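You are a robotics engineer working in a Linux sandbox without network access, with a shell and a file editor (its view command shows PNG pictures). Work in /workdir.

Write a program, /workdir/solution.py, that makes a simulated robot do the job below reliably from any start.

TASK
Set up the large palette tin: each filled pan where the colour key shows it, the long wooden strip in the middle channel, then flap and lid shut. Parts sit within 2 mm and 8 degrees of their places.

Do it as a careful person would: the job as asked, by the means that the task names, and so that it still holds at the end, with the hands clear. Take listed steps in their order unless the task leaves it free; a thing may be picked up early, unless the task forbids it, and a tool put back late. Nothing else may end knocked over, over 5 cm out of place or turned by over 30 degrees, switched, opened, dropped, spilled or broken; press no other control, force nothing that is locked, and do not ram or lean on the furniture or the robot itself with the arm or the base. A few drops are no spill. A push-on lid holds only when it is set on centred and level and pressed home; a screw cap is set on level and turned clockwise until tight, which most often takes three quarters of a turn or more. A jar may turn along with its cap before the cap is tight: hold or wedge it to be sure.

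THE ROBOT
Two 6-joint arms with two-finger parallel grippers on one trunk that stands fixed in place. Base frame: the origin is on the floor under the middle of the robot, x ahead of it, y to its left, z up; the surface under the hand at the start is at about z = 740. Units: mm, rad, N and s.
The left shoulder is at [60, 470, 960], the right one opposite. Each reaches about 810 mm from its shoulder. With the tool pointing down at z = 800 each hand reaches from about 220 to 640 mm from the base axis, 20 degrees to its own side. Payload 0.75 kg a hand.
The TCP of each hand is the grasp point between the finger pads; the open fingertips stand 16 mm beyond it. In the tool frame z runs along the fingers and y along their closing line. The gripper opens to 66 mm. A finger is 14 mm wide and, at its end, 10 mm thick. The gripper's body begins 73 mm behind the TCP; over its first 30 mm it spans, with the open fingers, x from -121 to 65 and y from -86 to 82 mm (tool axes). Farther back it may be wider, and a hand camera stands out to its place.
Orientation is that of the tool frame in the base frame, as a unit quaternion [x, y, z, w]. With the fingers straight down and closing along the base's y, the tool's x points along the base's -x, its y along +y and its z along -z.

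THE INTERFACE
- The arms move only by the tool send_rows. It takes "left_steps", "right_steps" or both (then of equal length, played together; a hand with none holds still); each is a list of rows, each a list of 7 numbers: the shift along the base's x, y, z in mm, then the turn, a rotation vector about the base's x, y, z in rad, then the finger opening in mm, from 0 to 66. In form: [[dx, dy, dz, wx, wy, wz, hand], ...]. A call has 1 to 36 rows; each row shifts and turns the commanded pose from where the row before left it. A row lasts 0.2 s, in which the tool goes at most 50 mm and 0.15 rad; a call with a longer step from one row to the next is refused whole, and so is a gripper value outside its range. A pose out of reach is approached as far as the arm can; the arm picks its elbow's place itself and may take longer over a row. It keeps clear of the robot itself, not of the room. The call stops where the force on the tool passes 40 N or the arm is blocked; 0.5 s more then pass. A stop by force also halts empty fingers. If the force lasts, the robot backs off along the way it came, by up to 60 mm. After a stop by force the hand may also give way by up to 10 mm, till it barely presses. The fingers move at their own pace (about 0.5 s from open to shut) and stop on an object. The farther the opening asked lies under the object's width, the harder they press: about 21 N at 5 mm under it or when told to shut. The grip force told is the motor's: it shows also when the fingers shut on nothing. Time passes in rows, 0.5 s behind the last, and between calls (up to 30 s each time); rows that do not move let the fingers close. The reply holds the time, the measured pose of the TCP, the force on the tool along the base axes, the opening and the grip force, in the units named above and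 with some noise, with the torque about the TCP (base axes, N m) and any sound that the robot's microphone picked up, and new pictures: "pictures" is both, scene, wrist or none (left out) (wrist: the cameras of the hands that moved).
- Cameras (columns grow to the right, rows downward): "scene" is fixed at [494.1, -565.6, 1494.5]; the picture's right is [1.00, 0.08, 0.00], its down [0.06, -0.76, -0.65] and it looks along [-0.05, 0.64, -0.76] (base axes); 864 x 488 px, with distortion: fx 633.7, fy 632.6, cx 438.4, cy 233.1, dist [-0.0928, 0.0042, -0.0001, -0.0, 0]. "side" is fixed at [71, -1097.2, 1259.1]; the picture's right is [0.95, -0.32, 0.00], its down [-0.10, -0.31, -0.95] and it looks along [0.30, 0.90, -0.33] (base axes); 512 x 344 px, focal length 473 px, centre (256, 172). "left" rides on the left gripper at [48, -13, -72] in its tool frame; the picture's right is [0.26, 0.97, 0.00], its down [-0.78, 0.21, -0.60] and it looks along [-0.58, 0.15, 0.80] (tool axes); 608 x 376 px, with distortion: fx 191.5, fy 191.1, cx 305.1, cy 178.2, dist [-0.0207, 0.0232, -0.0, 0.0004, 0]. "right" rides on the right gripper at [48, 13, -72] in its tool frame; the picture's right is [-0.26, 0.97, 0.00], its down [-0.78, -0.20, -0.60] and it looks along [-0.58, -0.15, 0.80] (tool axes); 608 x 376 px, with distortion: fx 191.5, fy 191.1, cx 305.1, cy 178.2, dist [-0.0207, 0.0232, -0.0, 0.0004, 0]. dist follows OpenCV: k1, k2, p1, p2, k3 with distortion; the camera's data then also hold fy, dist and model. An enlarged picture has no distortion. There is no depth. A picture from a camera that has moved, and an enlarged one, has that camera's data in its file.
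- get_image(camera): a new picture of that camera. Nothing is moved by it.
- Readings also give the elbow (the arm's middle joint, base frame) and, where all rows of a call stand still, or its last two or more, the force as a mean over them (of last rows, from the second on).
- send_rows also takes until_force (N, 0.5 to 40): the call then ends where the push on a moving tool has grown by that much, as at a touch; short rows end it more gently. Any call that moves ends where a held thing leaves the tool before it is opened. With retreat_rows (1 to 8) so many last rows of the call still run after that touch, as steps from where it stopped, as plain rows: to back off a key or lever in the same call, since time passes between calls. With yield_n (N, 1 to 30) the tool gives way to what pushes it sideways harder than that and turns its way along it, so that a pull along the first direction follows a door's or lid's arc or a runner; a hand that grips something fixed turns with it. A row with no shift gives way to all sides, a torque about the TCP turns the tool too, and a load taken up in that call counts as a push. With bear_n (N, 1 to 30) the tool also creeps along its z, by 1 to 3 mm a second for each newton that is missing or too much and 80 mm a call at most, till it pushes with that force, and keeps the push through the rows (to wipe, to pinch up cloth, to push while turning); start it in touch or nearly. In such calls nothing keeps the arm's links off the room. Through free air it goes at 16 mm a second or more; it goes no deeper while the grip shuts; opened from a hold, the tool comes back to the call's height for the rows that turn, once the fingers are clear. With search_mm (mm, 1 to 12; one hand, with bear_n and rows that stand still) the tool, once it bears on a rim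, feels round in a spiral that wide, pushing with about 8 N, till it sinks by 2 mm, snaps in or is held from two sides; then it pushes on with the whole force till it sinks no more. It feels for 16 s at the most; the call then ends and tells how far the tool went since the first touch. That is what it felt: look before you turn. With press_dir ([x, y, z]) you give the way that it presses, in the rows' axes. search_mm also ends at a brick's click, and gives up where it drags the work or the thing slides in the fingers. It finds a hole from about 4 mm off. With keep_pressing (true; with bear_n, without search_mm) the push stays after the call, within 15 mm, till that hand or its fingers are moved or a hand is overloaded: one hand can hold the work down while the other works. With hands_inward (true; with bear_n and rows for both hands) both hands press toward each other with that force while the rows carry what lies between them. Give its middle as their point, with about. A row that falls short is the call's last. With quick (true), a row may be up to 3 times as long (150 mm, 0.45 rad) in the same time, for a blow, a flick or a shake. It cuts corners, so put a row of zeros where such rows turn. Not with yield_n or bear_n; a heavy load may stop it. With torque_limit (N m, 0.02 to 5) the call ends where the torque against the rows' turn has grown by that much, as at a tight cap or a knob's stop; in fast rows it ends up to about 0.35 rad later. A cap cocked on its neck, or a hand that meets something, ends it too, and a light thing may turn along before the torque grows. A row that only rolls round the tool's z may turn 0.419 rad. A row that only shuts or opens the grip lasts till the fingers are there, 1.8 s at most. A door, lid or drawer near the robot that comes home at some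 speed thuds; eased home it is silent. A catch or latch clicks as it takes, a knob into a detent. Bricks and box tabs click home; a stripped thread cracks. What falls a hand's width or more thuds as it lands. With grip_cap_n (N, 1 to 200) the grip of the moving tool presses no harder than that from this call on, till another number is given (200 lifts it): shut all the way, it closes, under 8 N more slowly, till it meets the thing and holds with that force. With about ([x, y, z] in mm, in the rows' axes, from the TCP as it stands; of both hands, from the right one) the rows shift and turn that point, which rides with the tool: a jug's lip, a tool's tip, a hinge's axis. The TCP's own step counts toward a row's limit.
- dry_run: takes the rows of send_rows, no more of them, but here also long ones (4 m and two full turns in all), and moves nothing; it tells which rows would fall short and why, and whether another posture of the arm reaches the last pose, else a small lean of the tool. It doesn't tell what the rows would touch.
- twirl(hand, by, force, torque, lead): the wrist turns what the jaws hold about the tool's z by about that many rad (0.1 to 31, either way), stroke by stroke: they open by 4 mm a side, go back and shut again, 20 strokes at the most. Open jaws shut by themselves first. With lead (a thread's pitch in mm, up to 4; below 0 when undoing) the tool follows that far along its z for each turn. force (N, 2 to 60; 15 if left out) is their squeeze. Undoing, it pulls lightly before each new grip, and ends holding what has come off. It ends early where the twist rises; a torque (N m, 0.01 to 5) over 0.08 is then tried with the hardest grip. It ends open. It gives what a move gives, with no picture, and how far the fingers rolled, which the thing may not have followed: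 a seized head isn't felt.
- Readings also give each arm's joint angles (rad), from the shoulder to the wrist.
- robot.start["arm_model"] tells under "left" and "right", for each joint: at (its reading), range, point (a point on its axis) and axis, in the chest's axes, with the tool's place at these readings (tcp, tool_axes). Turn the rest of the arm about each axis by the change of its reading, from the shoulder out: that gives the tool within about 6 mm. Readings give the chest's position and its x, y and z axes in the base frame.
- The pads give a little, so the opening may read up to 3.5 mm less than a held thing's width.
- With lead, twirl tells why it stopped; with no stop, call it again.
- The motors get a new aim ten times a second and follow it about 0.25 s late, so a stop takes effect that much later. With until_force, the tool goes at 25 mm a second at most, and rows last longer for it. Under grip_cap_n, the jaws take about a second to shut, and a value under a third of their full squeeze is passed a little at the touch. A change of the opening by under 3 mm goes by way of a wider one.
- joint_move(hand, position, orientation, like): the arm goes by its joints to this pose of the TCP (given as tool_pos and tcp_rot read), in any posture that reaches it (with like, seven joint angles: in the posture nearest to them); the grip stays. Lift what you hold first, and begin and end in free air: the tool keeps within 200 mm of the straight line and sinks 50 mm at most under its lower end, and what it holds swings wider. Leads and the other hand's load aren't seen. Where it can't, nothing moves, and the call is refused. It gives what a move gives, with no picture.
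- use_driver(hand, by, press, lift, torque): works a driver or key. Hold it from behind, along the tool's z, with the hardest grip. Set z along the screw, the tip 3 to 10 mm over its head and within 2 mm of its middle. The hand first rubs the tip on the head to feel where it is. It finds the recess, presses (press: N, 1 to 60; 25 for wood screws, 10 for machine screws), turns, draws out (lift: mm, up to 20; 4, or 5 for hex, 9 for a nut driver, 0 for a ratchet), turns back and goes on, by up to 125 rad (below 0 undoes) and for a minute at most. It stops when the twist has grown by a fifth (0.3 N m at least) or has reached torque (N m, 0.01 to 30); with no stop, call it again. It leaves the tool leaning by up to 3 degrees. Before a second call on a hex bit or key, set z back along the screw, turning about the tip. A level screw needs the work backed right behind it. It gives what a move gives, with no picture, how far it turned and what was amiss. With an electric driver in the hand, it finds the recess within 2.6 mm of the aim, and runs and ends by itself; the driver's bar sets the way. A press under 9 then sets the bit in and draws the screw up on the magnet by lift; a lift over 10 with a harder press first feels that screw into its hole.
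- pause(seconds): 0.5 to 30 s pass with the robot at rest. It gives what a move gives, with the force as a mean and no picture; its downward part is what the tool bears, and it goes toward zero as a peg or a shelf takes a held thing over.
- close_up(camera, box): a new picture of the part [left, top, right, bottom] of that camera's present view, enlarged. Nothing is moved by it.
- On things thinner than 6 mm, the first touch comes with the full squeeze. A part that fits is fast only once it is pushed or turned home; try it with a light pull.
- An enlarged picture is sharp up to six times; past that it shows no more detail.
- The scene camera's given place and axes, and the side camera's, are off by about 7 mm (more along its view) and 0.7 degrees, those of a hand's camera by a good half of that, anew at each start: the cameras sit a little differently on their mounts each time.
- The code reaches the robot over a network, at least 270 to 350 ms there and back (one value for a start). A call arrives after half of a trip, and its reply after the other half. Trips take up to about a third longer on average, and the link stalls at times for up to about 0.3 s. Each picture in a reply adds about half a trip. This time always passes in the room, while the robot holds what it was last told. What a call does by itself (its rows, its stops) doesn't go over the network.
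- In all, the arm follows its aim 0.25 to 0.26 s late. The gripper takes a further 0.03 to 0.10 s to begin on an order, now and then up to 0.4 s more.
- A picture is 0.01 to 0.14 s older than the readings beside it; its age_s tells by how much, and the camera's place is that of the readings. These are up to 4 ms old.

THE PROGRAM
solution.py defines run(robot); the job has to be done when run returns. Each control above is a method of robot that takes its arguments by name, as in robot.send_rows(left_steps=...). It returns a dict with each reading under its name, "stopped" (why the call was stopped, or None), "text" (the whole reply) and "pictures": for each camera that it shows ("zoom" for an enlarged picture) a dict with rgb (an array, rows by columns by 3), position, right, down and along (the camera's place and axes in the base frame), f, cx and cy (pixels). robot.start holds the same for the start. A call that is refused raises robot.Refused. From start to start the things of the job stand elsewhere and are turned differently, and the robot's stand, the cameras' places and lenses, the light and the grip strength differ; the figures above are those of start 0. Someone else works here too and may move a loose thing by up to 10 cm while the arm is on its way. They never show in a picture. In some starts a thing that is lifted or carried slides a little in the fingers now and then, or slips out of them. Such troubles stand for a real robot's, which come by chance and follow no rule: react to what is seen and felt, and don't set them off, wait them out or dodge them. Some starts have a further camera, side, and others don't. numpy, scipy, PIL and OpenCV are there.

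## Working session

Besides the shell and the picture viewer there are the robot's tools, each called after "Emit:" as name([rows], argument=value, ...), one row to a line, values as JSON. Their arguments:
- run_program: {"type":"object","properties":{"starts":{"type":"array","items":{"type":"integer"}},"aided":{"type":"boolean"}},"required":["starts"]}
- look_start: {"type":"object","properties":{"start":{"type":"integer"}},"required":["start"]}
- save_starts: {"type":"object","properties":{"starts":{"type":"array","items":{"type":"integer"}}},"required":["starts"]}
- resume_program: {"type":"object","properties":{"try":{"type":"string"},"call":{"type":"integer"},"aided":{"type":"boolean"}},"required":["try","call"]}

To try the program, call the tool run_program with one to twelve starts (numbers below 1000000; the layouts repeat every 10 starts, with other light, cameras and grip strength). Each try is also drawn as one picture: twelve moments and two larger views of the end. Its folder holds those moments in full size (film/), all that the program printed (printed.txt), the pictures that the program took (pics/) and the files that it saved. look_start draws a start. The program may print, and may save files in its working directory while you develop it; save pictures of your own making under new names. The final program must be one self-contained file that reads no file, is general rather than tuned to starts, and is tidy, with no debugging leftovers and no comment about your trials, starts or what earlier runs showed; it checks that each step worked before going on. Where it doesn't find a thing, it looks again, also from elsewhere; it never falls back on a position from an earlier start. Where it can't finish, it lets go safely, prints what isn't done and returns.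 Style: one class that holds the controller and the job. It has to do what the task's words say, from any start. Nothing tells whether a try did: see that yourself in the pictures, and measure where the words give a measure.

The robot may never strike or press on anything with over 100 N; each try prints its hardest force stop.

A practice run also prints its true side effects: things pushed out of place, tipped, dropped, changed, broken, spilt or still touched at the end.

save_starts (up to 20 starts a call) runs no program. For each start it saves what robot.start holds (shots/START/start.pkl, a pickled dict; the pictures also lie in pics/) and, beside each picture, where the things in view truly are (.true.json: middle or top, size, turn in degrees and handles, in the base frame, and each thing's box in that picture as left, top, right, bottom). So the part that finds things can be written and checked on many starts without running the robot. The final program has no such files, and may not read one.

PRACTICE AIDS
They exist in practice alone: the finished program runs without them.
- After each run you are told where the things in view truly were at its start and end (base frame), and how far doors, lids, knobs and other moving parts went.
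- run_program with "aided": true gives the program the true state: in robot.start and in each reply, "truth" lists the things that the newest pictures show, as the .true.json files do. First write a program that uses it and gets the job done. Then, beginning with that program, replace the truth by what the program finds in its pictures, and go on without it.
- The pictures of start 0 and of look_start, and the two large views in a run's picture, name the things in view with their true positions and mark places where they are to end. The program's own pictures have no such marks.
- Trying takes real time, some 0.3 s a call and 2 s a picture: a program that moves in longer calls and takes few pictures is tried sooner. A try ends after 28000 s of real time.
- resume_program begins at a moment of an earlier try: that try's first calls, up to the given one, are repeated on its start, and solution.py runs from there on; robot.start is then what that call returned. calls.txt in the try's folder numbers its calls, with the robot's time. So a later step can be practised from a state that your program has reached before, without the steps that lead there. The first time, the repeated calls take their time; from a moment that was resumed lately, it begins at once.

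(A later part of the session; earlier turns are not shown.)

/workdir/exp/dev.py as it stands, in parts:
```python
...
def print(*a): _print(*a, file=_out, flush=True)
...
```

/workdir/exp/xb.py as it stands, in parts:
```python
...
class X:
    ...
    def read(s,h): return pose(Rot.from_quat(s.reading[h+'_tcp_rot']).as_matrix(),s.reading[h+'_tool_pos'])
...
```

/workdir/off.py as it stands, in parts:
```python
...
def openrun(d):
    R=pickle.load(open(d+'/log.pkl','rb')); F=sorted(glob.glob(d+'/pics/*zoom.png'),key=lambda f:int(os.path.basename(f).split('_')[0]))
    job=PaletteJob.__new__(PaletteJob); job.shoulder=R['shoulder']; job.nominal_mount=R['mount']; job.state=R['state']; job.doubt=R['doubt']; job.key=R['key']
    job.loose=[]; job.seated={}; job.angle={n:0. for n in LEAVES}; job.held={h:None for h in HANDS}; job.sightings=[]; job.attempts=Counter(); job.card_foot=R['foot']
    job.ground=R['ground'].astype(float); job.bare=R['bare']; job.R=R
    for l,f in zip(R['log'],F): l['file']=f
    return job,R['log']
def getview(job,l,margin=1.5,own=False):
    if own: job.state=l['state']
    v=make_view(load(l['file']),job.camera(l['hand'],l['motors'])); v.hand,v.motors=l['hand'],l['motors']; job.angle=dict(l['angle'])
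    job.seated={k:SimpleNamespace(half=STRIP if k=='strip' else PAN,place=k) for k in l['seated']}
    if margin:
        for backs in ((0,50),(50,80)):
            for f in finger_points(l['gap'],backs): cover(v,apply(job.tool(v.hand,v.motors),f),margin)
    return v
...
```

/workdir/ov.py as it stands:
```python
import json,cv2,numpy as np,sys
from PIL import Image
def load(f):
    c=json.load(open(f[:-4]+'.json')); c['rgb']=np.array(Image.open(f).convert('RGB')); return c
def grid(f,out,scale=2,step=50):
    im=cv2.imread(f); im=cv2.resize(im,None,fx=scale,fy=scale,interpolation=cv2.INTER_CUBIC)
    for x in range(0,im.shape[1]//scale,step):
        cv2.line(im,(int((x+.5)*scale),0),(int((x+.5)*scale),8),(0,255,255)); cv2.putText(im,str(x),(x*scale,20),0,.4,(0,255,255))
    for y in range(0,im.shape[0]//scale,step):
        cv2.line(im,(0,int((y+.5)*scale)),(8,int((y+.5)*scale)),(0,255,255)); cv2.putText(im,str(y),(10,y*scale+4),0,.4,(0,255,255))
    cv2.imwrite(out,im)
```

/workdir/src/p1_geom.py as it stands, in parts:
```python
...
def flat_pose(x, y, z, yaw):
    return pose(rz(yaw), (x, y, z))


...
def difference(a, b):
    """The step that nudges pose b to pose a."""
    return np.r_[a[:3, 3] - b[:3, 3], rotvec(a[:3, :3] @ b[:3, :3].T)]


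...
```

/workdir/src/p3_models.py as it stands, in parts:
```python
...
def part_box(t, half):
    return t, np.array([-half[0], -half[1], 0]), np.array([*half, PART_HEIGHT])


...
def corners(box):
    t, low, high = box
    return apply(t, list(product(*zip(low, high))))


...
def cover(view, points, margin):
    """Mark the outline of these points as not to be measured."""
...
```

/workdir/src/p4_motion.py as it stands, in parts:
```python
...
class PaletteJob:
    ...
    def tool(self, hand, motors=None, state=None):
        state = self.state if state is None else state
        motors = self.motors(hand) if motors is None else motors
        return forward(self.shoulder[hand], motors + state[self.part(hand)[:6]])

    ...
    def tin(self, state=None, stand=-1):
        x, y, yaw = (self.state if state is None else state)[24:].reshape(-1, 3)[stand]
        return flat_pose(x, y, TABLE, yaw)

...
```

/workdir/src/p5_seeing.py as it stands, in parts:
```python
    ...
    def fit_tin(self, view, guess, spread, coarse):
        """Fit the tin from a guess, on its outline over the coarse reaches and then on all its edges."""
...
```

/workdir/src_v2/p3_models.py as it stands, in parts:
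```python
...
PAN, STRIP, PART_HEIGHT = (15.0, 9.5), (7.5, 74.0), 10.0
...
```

View /workdir/my/m.png

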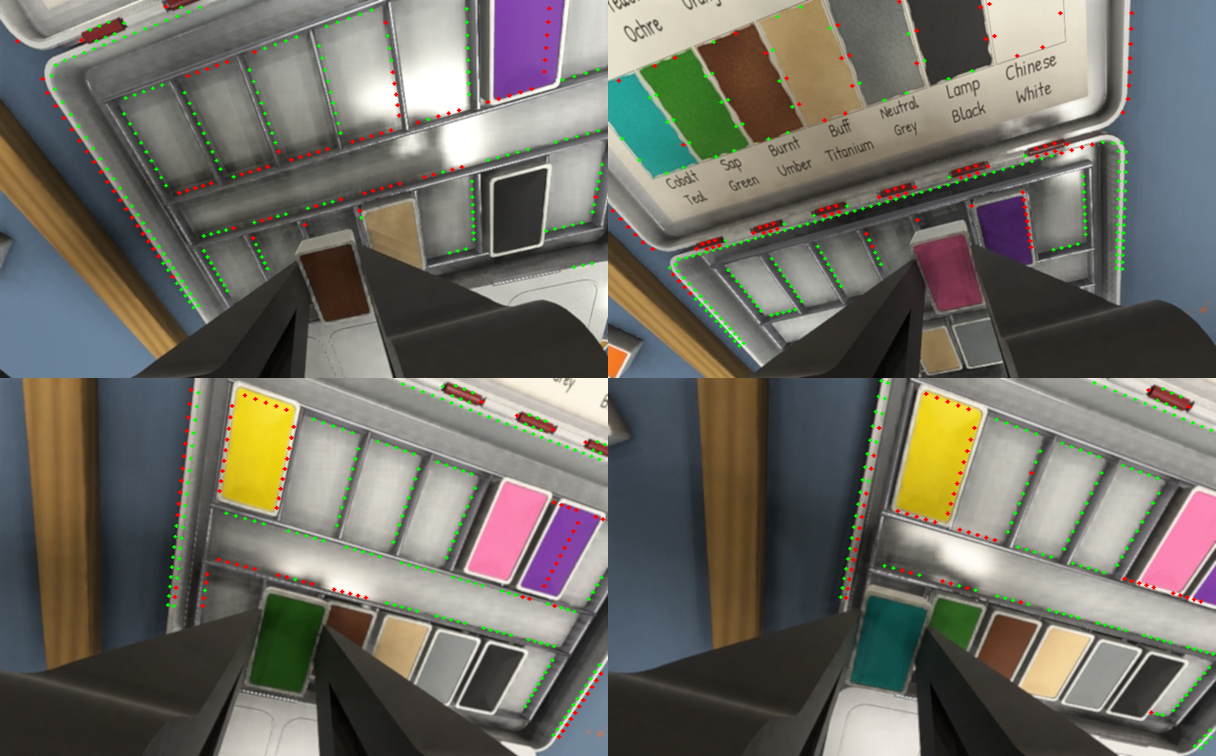

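```bash
cd /workdir && cat > t28.py <<'E'
exec(open('off.py').read())
import glob,time
job,L=openrun(glob.glob('runs/021*')[0])
by={l['n']:l for l in L}; ns=sorted(by); rng=np.random.default_rng(0)
for n in (33,35,39,87,106,123,145,164,202,270,293,323,335):
    l=by[n]; v=getview(job,l,own=True)
    for p in [12]*(n>60)+[7]*(n>208): job.seated[p]=SimpleNamespace(half=PAN)
    if l['held']: th=SimpleNamespace(**l['held']); cover(v,corners(part_box(job.tool(v.hand,v.motors)@th.hold,th.half)),1.5)
    def ft(g):
        return max((job.fit_tin(v,g,(4,4,1,.006,.006,.04),c) for c in ((),(9,6,4))),key=lambda f:f.count)
    f0=ft(job.tin()); W=[]; ok=0
    for k in range(40):
        d=rng.uniform(-1,1,2)*(12 if k<10 else 40); g=job.tin()@flat_pose(*d,0,rng.normal()*.05*(k%2))
        f=ft(g)
        if np.abs(difference(f.pose,f0.pose)[:3]).max()>2: W.append((round(f.share,2),int(f.count),difference(f.pose,f0.pose)[:2].round().tolist()))
        else: ok+=1
    print(n,'%.2f/%d'%(f0.share,f0.count),ok,sorted([w for w in W if w[1]>50])[::-1][:3])
E
python3 t28.py
```

```text
33 1.00/66 5 []
35 1.00/312 6 [(np.float64(0.68), 200, [5.0, 0.0]), (np.float64(0.61), 133, [-1.0, 40.0]), (np.float64(0.59), 199, [-8.0, -0.0])]
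39 0.94/100 5 [(np.float64(0.75), 65, [-0.0, 20.0]), (np.float64(0.72), 62, [-1.0, 20.0]), (np.float64(0.66), 66, [-0.0, 7.0])]
87 0.80/144 7 [(np.float64(0.64), 84, [13.0, 0.0]), (np.float64(0.64), 74, [18.0, 1.0]), (np.float64(0.63), 86, [-1.0, 40.0])]
106 0.88/110 6 [(np.float64(0.5), 53, [8.0, 0.0]), (np.float64(0.5), 53, [8.0, 0.0]), (np.float64(0.49), 55, [-0.0, 8.0])]
123 0.70/184 6 [(np.float64(0.53), 128, [15.0, 0.0]), (np.float64(0.46), 115, [-10.0, -0.0]), (np.float64(0.38), 76, [22.0, 0.0])]
145 0.80/272 2 [(np.float64(0.53), 207, [-12.0, -0.0]), (np.float64(0.5), 177, [9.0, 0.0]), (np.float64(0.49), 179, [7.0, 0.0])]
164 0.70/201 7 [(np.float64(0.5), 140, [-5.0, -0.0]), (np.float64(0.5), 140, [-5.0, -0.0]), (np.float64(0.42), 122, [-0.0, 7.0])]
202 0.81/162 3 [(np.float64(0.55), 96, [0.0, -20.0]), (np.float64(0.51), 121, [-1.0, 20.0]), (np.float64(0.51), 93, [-11.0, -0.0])]
270 0.79/196 0 [(np.float64(0.46), 120, [-3.0, -1.0]), (np.float64(0.45), 108, [4.0, 0.0]), (np.float64(0.44), 99, [9.0, 0.0])]
293 0.77/143 0 [(np.float64(0.52), 102, [-3.0, -0.0]), (np.float64(0.51), 98, [-3.0, -0.0]), (np.float64(0.51), 74, [4.0, 0.0])]
323 0.90/237 4 [(np.float64(0.69), 161, [-0.0, 39.0]), (np.float64(0.64), 173, [0.0, -6.0]), (np.float64(0.48), 122, [-6.0, 0.0])]
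335 0.81/288 4 [(np.float64(0.64), 237, [0.0, -5.0]), (np.float64(0.64), 237, [0.0, -5.0]), (np.float64(0.61), 198, [-0.0, 20.0])]
```

```bash
cd /workdir; ls; wc -l src/*.py exp/*.py; cat build.sh
```

```text
__pycache__
an1.py
an2.py
an3.py
an4.py
base.py
build.sh
data
dev1.py
e.py
exp
fit0.py
kin.py
mont.py
my
off.py
ov.py
pics
runs
sc.py
shots
solution.py
src
src_v1
src_v2
start0
t1.py
t10.py
t11.py
t12.py
t13.py
t14.py
t15.py
t16.py
t17.py
t18.py
t19.py
t2.py
t20.py
t21.py
t22.py
t23.py
t24.py
t25.py
t26.py
t27.py
t28.py
t3.py
t4.py
t5.py
t6.py
t7.py
t8.py
t9.py
   154 src/p1_geom.py
   173 src/p2_edges.py
   404 src/p3_models.py
   271 src/p4_motion.py
   318 src/p5_seeing.py
   142 src/p6_plan.py
   167 src/p7_handling.py
   162 src/p8_leaves.py
   126 src/p9_job.py
    45 exp/dev.py
    84 exp/x1.py
    36 exp/x2.py
    69 exp/xb.py
    21 exp/y1.py
    44 exp/y2.py
    42 exp/y3.py
    39 exp/y4.py
    20 exp/y5.py
    44 exp/y6.py
  2361 total
#!/bin/bash
# ./build.sh            -> final solution.py ;  ./build.sh exp/x.py -> dev build with that experiment
cd /workdir
if [ -z "$1" ]; then cat src/p[1-9]_*.py > solution.py; else cat src/p[1-9]_*.py exp/dev.py "$@" > solution.py; fi
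python3 -m py_compile solution.py && wc -l solution.py
```

```bash
cd /workdir; cat src/p1_*.py src/p2_*.py
```

```text
from collections import Counter
from functools import cache
from itertools import islice, product
from types import SimpleNamespace

import cv2
import numpy as np
from scipy.optimize import linear_sum_assignment
from scipy.spatial.transform import Rotation

HANDS = ("left", "right")
UP = np.array([0.0, 0.0, 1.0])

# Arm: elbow seen from the shoulder at zero angles, forearm, wrist to TCP (mm).
UPPER_ARM, FOREARM, HAND = (59.55, 300.0), 300.0, 199.8
JOINT_MIN = np.array([-3.0, -1.75, 0.55, -2.9, 0.25, -2.95])
JOINT_MAX = np.array([3.0, 1.15, 2.9, 2.9, 2.1, 2.95])
# The joints' sag under gravity, half their dead bands, and the run-up that frees them from sticking (rad).
JOINT_SAG = np.array([0, -24, -9, 0, -1, 0]) * 1e-3
JOINT_BAND = np.array([5.5, 15.5, 5, 2.5, 2, 4]) * 1e-3
RUN_UP = np.array([12, 22, 18, 20, 24, 20]) * 1e-3
# Doubt in an arm's joint zeros (rad) and in its camera's place (mm) and turn (rad) before calibration.
ARM_DOUBT = np.array([0.04, 0.008, 0.012, 0.05, 0.05, 0.05, 5, 5, 8, 0.008, 0.008, 0.008])
OPEN = 66.0

# The room: table height, the corner (x, z) of the robot's deck, and the standing colour key, which leans back.
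TABLE, DECK = 740.0, (186.0, 850.0)
NEAREST_CARD, CARD_LEAN = 600.0, 0.55
# The TCP's heights for hovering over a part and for crossing the table.
HOVER, CROSSING = TABLE + 46, TABLE + 72
# The usual and the least height of the gripper's body over the table.
BODY_HEIGHT, LOW_BODY = 42.0, 20.0
# How far down a part's sides the pads reach when it is to go into the tin, and when it is just moved.
SHALLOW, DEEP = 5.3, 7.5
# How far past a part's top the fingertips are sent, so that the arm's give presses on it with a few newtons.
PRESS = 4.0


def rot(vector):
    """Rotation matrix of a rotation vector."""
    return cv2.Rodrigues(np.asarray(vector, float))[0]


def rotvec(matrix):
    """Rotation vector of a rotation matrix."""
    m = matrix[:3, :3]
    v = 0.5 * np.array([m[2, 1] - m[1, 2], m[0, 2] - m[2, 0], m[1, 0] - m[0, 1]])
    sine, cosine = np.linalg.norm(v), 0.5 * (np.trace(m) - 1)
    if cosine < -0.99:
        return cv2.Rodrigues(np.ascontiguousarray(m))[0].ravel()
    return v if sine < 1e-9 else v * np.arctan2(sine, cosine) / sine


def ry(a):
    c, s = np.cos(a), np.sin(a)
    return np.array([[c, 0, s], [0, 1, 0], [-s, 0, c]])


def rz(a):
    c, s = np.cos(a), np.sin(a)
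    return np.array([[c, -s, 0], [s, c, 0], [0, 0, 1]])


def pose(rotation=np.eye(3), position=(0, 0, 0)):
    t = np.eye(4)
    t[:3, :3], t[:3, 3] = rotation, position
    return t


def flat_pose(x, y, z, yaw):
    return pose(rz(yaw), (x, y, z))


def yaw_of(t):
    return np.arctan2(t[1, 0] - t[0, 1], t[0, 0] + t[1, 1])


def inverse(t):
    return pose(t[:3, :3].T, -t[:3, :3].T @ t[:3, 3])


def apply(t, points):
    return np.asarray(points, float) @ t[:3, :3].T + t[:3, 3]


def shifted(t, shift):
    return pose(t[:3, :3], t[:3, 3] + shift)


def nudged(t, step):
    """The pose shifted by step[:3] and turned about its own origin by step[3:]."""
    return pose(rot(step[3:]) @ t[:3, :3], t[:3, 3] + step[:3])


def difference(a, b):
    """The step that nudges pose b to pose a."""
    return np.r_[a[:3, 3] - b[:3, 3], rotvec(a[:3, :3] @ b[:3, :3].T)]


def unit(v):
    return np.asarray(v, float) / np.linalg.norm(v)


def wrap(angle, period=2 * np.pi):
    return (angle + period / 2) % period - period / 2


def arm_frames(shoulder, q):
    """The TCP's pose, and a point on each joint's axis and its direction."""
    waist = rz(q[0])
    upper = waist @ ry(q[1])
    elbow = shoulder + upper @ (UPPER_ARM[0], 0, UPPER_ARM[1])
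    fore = upper @ ry(q[2])
    wrist = elbow + fore[:, 2] * FOREARM
    rolled = fore @ rz(q[3])
    tool = rolled @ ry(q[4]) @ rz(q[5])
    points = np.array([shoulder, shoulder, elbow, wrist, wrist, wrist])
    axes = np.array([UP, waist[:, 1], waist[:, 1], fore[:, 2], rolled[:, 1], tool[:, 2]])
    return pose(tool, wrist + tool[:, 2] * HAND), points, axes


def forward(shoulder, q):
    return arm_frames(shoulder, q)[0]


def joints_for(shoulder, t):
    """Joint angles (elbow up, wrist unflipped) for a TCP pose; the arm is stretched if it is too far."""
    w = t[:3, 3] - t[:3, 2] * HAND - shoulder
    upper, bend = np.hypot(*UPPER_ARM), np.arctan2(*UPPER_ARM)
    span = np.linalg.norm(w)
    elbow = np.arccos(np.clip((span ** 2 - upper ** 2 - FOREARM ** 2) / (2 * upper * FOREARM), -1, 1))
    q0 = np.arctan2(w[1], w[0])
    q1 = (np.arctan2(np.hypot(w[0], w[1]), w[2]) - bend
          - np.arctan2(FOREARM * np.sin(elbow), upper + FOREARM * np.cos(elbow)))
    m = (rz(q0) @ ry(q1 + elbow + bend)).T @ t[:3, :3]
    return np.array([q0, q1, elbow + bend, np.arctan2(m[1, 2], m[0, 2]),
                     np.arccos(np.clip(m[2, 2], -1, 1)), np.arctan2(m[2, 1], -m[2, 0])])


def in_range(q):
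    return bool(np.all(q >= JOINT_MIN) and np.all(q <= JOINT_MAX))


def awkwardness(q):
    """How near an arm is to being stretched, or its wrist to its limits."""
    return 3 * max(0, 1.0 - q[2]) + max(0, abs(q[5]) - 2.5) + max(0, 0.6 - q[4])


def tool_axes(heading, lean):
    """Tool pointing down with its camera facing the heading, the fingertips leaning that way too."""
    return rz(heading) @ ry(np.pi - lean)


PARKED = {"left": pose(tool_axes(0, 0), (310, 350, 990)), "right": pose(tool_axes(0, 0), (310, -350, 990))}


def make_view(picture, camera):
    """An enlarged (distortion-free) picture from a camera at this pose, prepared for measuring."""
    rgb = np.asarray(picture["rgb"], np.float32)
    soft = cv2.GaussianBlur(rgb, (0, 0), 0.7)
    return SimpleNamespace(rgb=rgb, pale=soft.min(axis=2), warm=np.maximum(soft[..., 0] - soft[..., 2] + 25, 0),
                           lit=np.minimum(soft.max(axis=2), 120), free=np.ones(rgb.shape[:2], np.uint8),
                           camera=camera, f=picture["f"], centre=np.array([picture["cx"], picture["cy"]]) - 0.5)


def in_camera(view, points):
    return (points - view.camera[:3, 3]) @ view.camera[:3, :3]


def project(view, points):
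    """The pixels at which points show; far outside the picture for those that aren't in front of the camera."""
    p = in_camera(view, points)
    return np.where(p[..., 2:] > 20, view.f * p[..., :2] / np.maximum(p[..., 2:], 20) + view.centre, -1e4)


def sample(image, pixels, nearest=False):
    """Values of an image at pixels (rows x columns x 2); zero outside it."""
    return cv2.remap(image, pixels.astype(np.float32), None, cv2.INTER_NEAREST if nearest else cv2.INTER_LINEAR)


def in_sight(view, points):
    """Which points show in the part of the picture that may be measured."""
    pixels = project(view, points)
    return sample(view.free, pixels.reshape(-1, *pixels.shape[-2:]), nearest=True).reshape(pixels.shape[:-1]) > 0


def outline(half_x, half_y, radius, z, step, x=0.0):
    """Edges round a level rounded rectangle that is brighter inside.

    An edge is four vectors: a point, its tangent, the way to the brighter side and the side it shows from.
    """
    rows = []
    for side in range(4):
        a, b = (half_x, half_y) if side % 2 == 0 else (half_y, half_x)
        count = max(1, round(2 * (b - radius) / step))
        part = [(a, s * (b - radius), 0.0) for s in (np.arange(count) * 2 + 1) / count - 1]
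        count = round(radius * np.pi / 2 / step)
        part += [(a - radius + radius * np.cos(t), b - radius + radius * np.sin(t), t)
                 for t in (np.arange(count) + 0.5) * np.pi / 2 / max(count, 1)]
        for u, v, t in part:
            outward = rz(side * np.pi / 2 + t)
            rows.append([rz(side * np.pi / 2) @ (u, v, z) + (x, 0, 0), outward[:, 1], -outward[:, 0], UP])
    return np.array(rows)


def segment(start, end, bright, step, face=UP):
    """Edges along a straight line."""
    start, end = np.asarray(start, float), np.asarray(end, float)
    count = max(1, round(np.linalg.norm(end - start) / step))
    rows = np.empty((count, 4, 3))
    rows[:, 0] = start + np.outer((np.arange(count) + 0.5) / count, end - start)
    rows[:, 1], rows[:, 2], rows[:, 3] = unit(end - start), bright, face
    return rows


def flipped(edges):
    """The same edges, brighter on the other side."""
    return edges * np.array([1, 1, -1, 1])[:, None]


def faced(edges, sign):
    """The same edges, showing only from their brighter (1) or darker (-1) side."""
    return np.concatenate([edges[:, :3], sign * edges[:, 2:3]], axis=1)


def showing(edges, eye, boxes=()):
    """The edges that face the eye and aren't behind a box."""
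    edges = edges[np.sum((eye - edges[:, 0]) * edges[:, 3], axis=1) > 0]
    return edges[~hidden(edges[:, 0], eye, boxes)]


def placed(t, edges):
    out = edges @ t[:3, :3].T
    out[:, 0] += t[:3, 3]
    return out


def hidden(points, eye, boxes):
    """Which points lie behind one of the boxes (pose, low corner, high corner), seen from the eye."""
    out = np.zeros(len(points), bool)
    for t, low, high in boxes:
        back = inverse(t)
        start = apply(back, eye)
        ray = apply(back, points) - start
        ray[np.abs(ray) < 1e-9] = 1e-9
        a, b = (low - start) / ray, (high - start) / ray
        enter, leave = np.minimum(a, b).max(axis=1), np.maximum(a, b).min(axis=1)
        out |= (enter < leave) & (enter < 0.999) & (leave > 0)
    return out


def edge_slopes(view, edges, reach, channel):
    """Which edges are in view, their pixels and normals, and the picture's slope at each pixel across them."""
    points = edges[:, 0]
    pixels = project(view, points)
    along = project(view, points + 0.1 * edges[:, 1]) - pixels
    along /= np.linalg.norm(along, axis=1, keepdims=True) + 1e-9
    normal = along[:, ::-1] * (1, -1)
    normal *= np.sign(np.sum(normal * (project(view, points + 0.1 * edges[:, 2]) - pixels), axis=1, keepdims=True))
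    line = pixels[:, None] + normal[:, None] * np.arange(-reach - 2, reach + 3)[:, None]
    values = sum(sample(getattr(view, channel), line + k * along[:, None]) for k in (-2, 0, 2)) / 3
    slopes = (values[:, 2:] - values[:, :-2]) / (values[:, 2:] + values[:, :-2] + 40)
    return sample(view.free, line, nearest=True).all(axis=1), pixels, normal, slopes


def match_edges(view, edges, reach, channel):
    """The picture's edge nearest to each model edge: pixel, normal and slope (zero where there is none)."""
    usable, pixels, normal, slopes = edge_slopes(view, edges, reach, channel)
    middle, offsets = slopes[:, 1:-1], np.arange(-reach, reach + 1)
    peaks = (middle >= slopes[:, :-2]) & (middle > slopes[:, 2:]) & (middle > 0.012)
    merit = np.where(peaks, np.sqrt(np.abs(middle)), 0) * np.exp(-0.5 * (offsets / (0.8 * reach)) ** 2)
    best, row = merit.argmax(axis=1), np.arange(len(edges))
    before, peak, after = slopes[row, best], slopes[row, best + 1], slopes[row, best + 2]
    shift = offsets[best] + 0.5 * (before - after) / np.minimum(before - 2 * peak + after, -1e-6)
    found = usable & (merit[row, best] > 0)
    return usable, pixels + normal * np.where(found, shift, 0)[:, None], normal, np.where(found, peak, 0)


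def fit_pose(views, edges_from, guess, spread, reaches, channel="pale"):
    """Refine an object's pose on its edges in these views.

    edges_from(eye) gives the edges that show from an eye in the object's frame. spread is the doubt in the
    guess (mm and rad, object's axes); reaches are the search widths of the passes (mm). The fit tells the
    count and the share of the edges that were met, and a score that also weighs how clear they are.
    """
    t, prior = guess, np.diag(1 / np.asarray(spread, float) ** 2)
    for reach_mm in reaches:
        seen, terms = 0, []
        for view in views:
            edges = edges_from(apply(inverse(t), view.camera[:3, 3]))
            edges = edges[in_sight(view, apply(t, edges[:, 0]))]
            if len(edges) > 2:
                depth = np.median(in_camera(view, apply(t, edges[:, 0]))[:, 2])
                reach = int(np.clip(round(reach_mm * view.f / depth), 2, 40))
                usable, pixels, normal, slope = match_edges(view, placed(t, edges), reach, channel)
                seen, keep = seen + usable.sum(), slope > 0
                terms.append((view, edges[keep, 0], pixels[keep], normal[keep], slope[keep], reach))
        for _ in range(4):
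            offset = np.r_[(t[:3, 3] - guess[:3, 3]) @ guess[:3, :3], rotvec(guess[:3, :3].T @ t[:3, :3])]
            information, pull, count, score = prior.copy(), -prior @ offset, 0, 0.0
            for view, points, pixels, normal, slope, reach in terms:
                p = in_camera(view, apply(t, points))
                miss = np.sum((pixels - view.centre - view.f * p[:, :2] / p[:, 2:]) * normal, axis=1)
                across = np.c_[normal, -np.sum(normal * p[:, :2], axis=1) / p[:, 2]] * view.f / p[:, 2:]
                across = across @ view.camera[:3, :3].T @ t[:3, :3]
                jacobian = np.c_[across, np.cross(points, across)]
                w = np.minimum(slope / 0.08, 1) / (1 + (miss / (0.3 * reach)) ** 2) ** 2 / max(0.3 * reach, 1) ** 2
                information += jacobian.T @ (jacobian * w[:, None])
                pull += jacobian.T @ (w * miss)
                met = np.abs(miss) < max(1.2, 0.25 * reach)
                count, score = count + met.sum(), score + np.sqrt(slope[met]).sum()
            step = np.linalg.solve(information, pull)
            t = t @ pose(rot(step[3:]), step[:3])
    return SimpleNamespace(pose=t, count=count, share=count / max(seen, 1), score=score,
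                           information=information - prior)


def best_fit(fits):
    return max(fits, key=lambda fit: fit.score)


def fit_noise(fit, view, wobble):
    """The covariance of a fitted pose in its own axes, with the camera's pose wobbling by so much."""
    t = inverse(view.camera) @ fit.pose
    turn = t[:3, :3].T
    lever = np.block([[turn, turn @ np.cross(np.eye(3), t[:3, 3]).T], [np.zeros((3, 3)), turn]]) * wobble
    return np.linalg.inv(fit.information / 4 + np.diag([1e-3] * 3 + [10] * 3)) + lever @ lever.T
```

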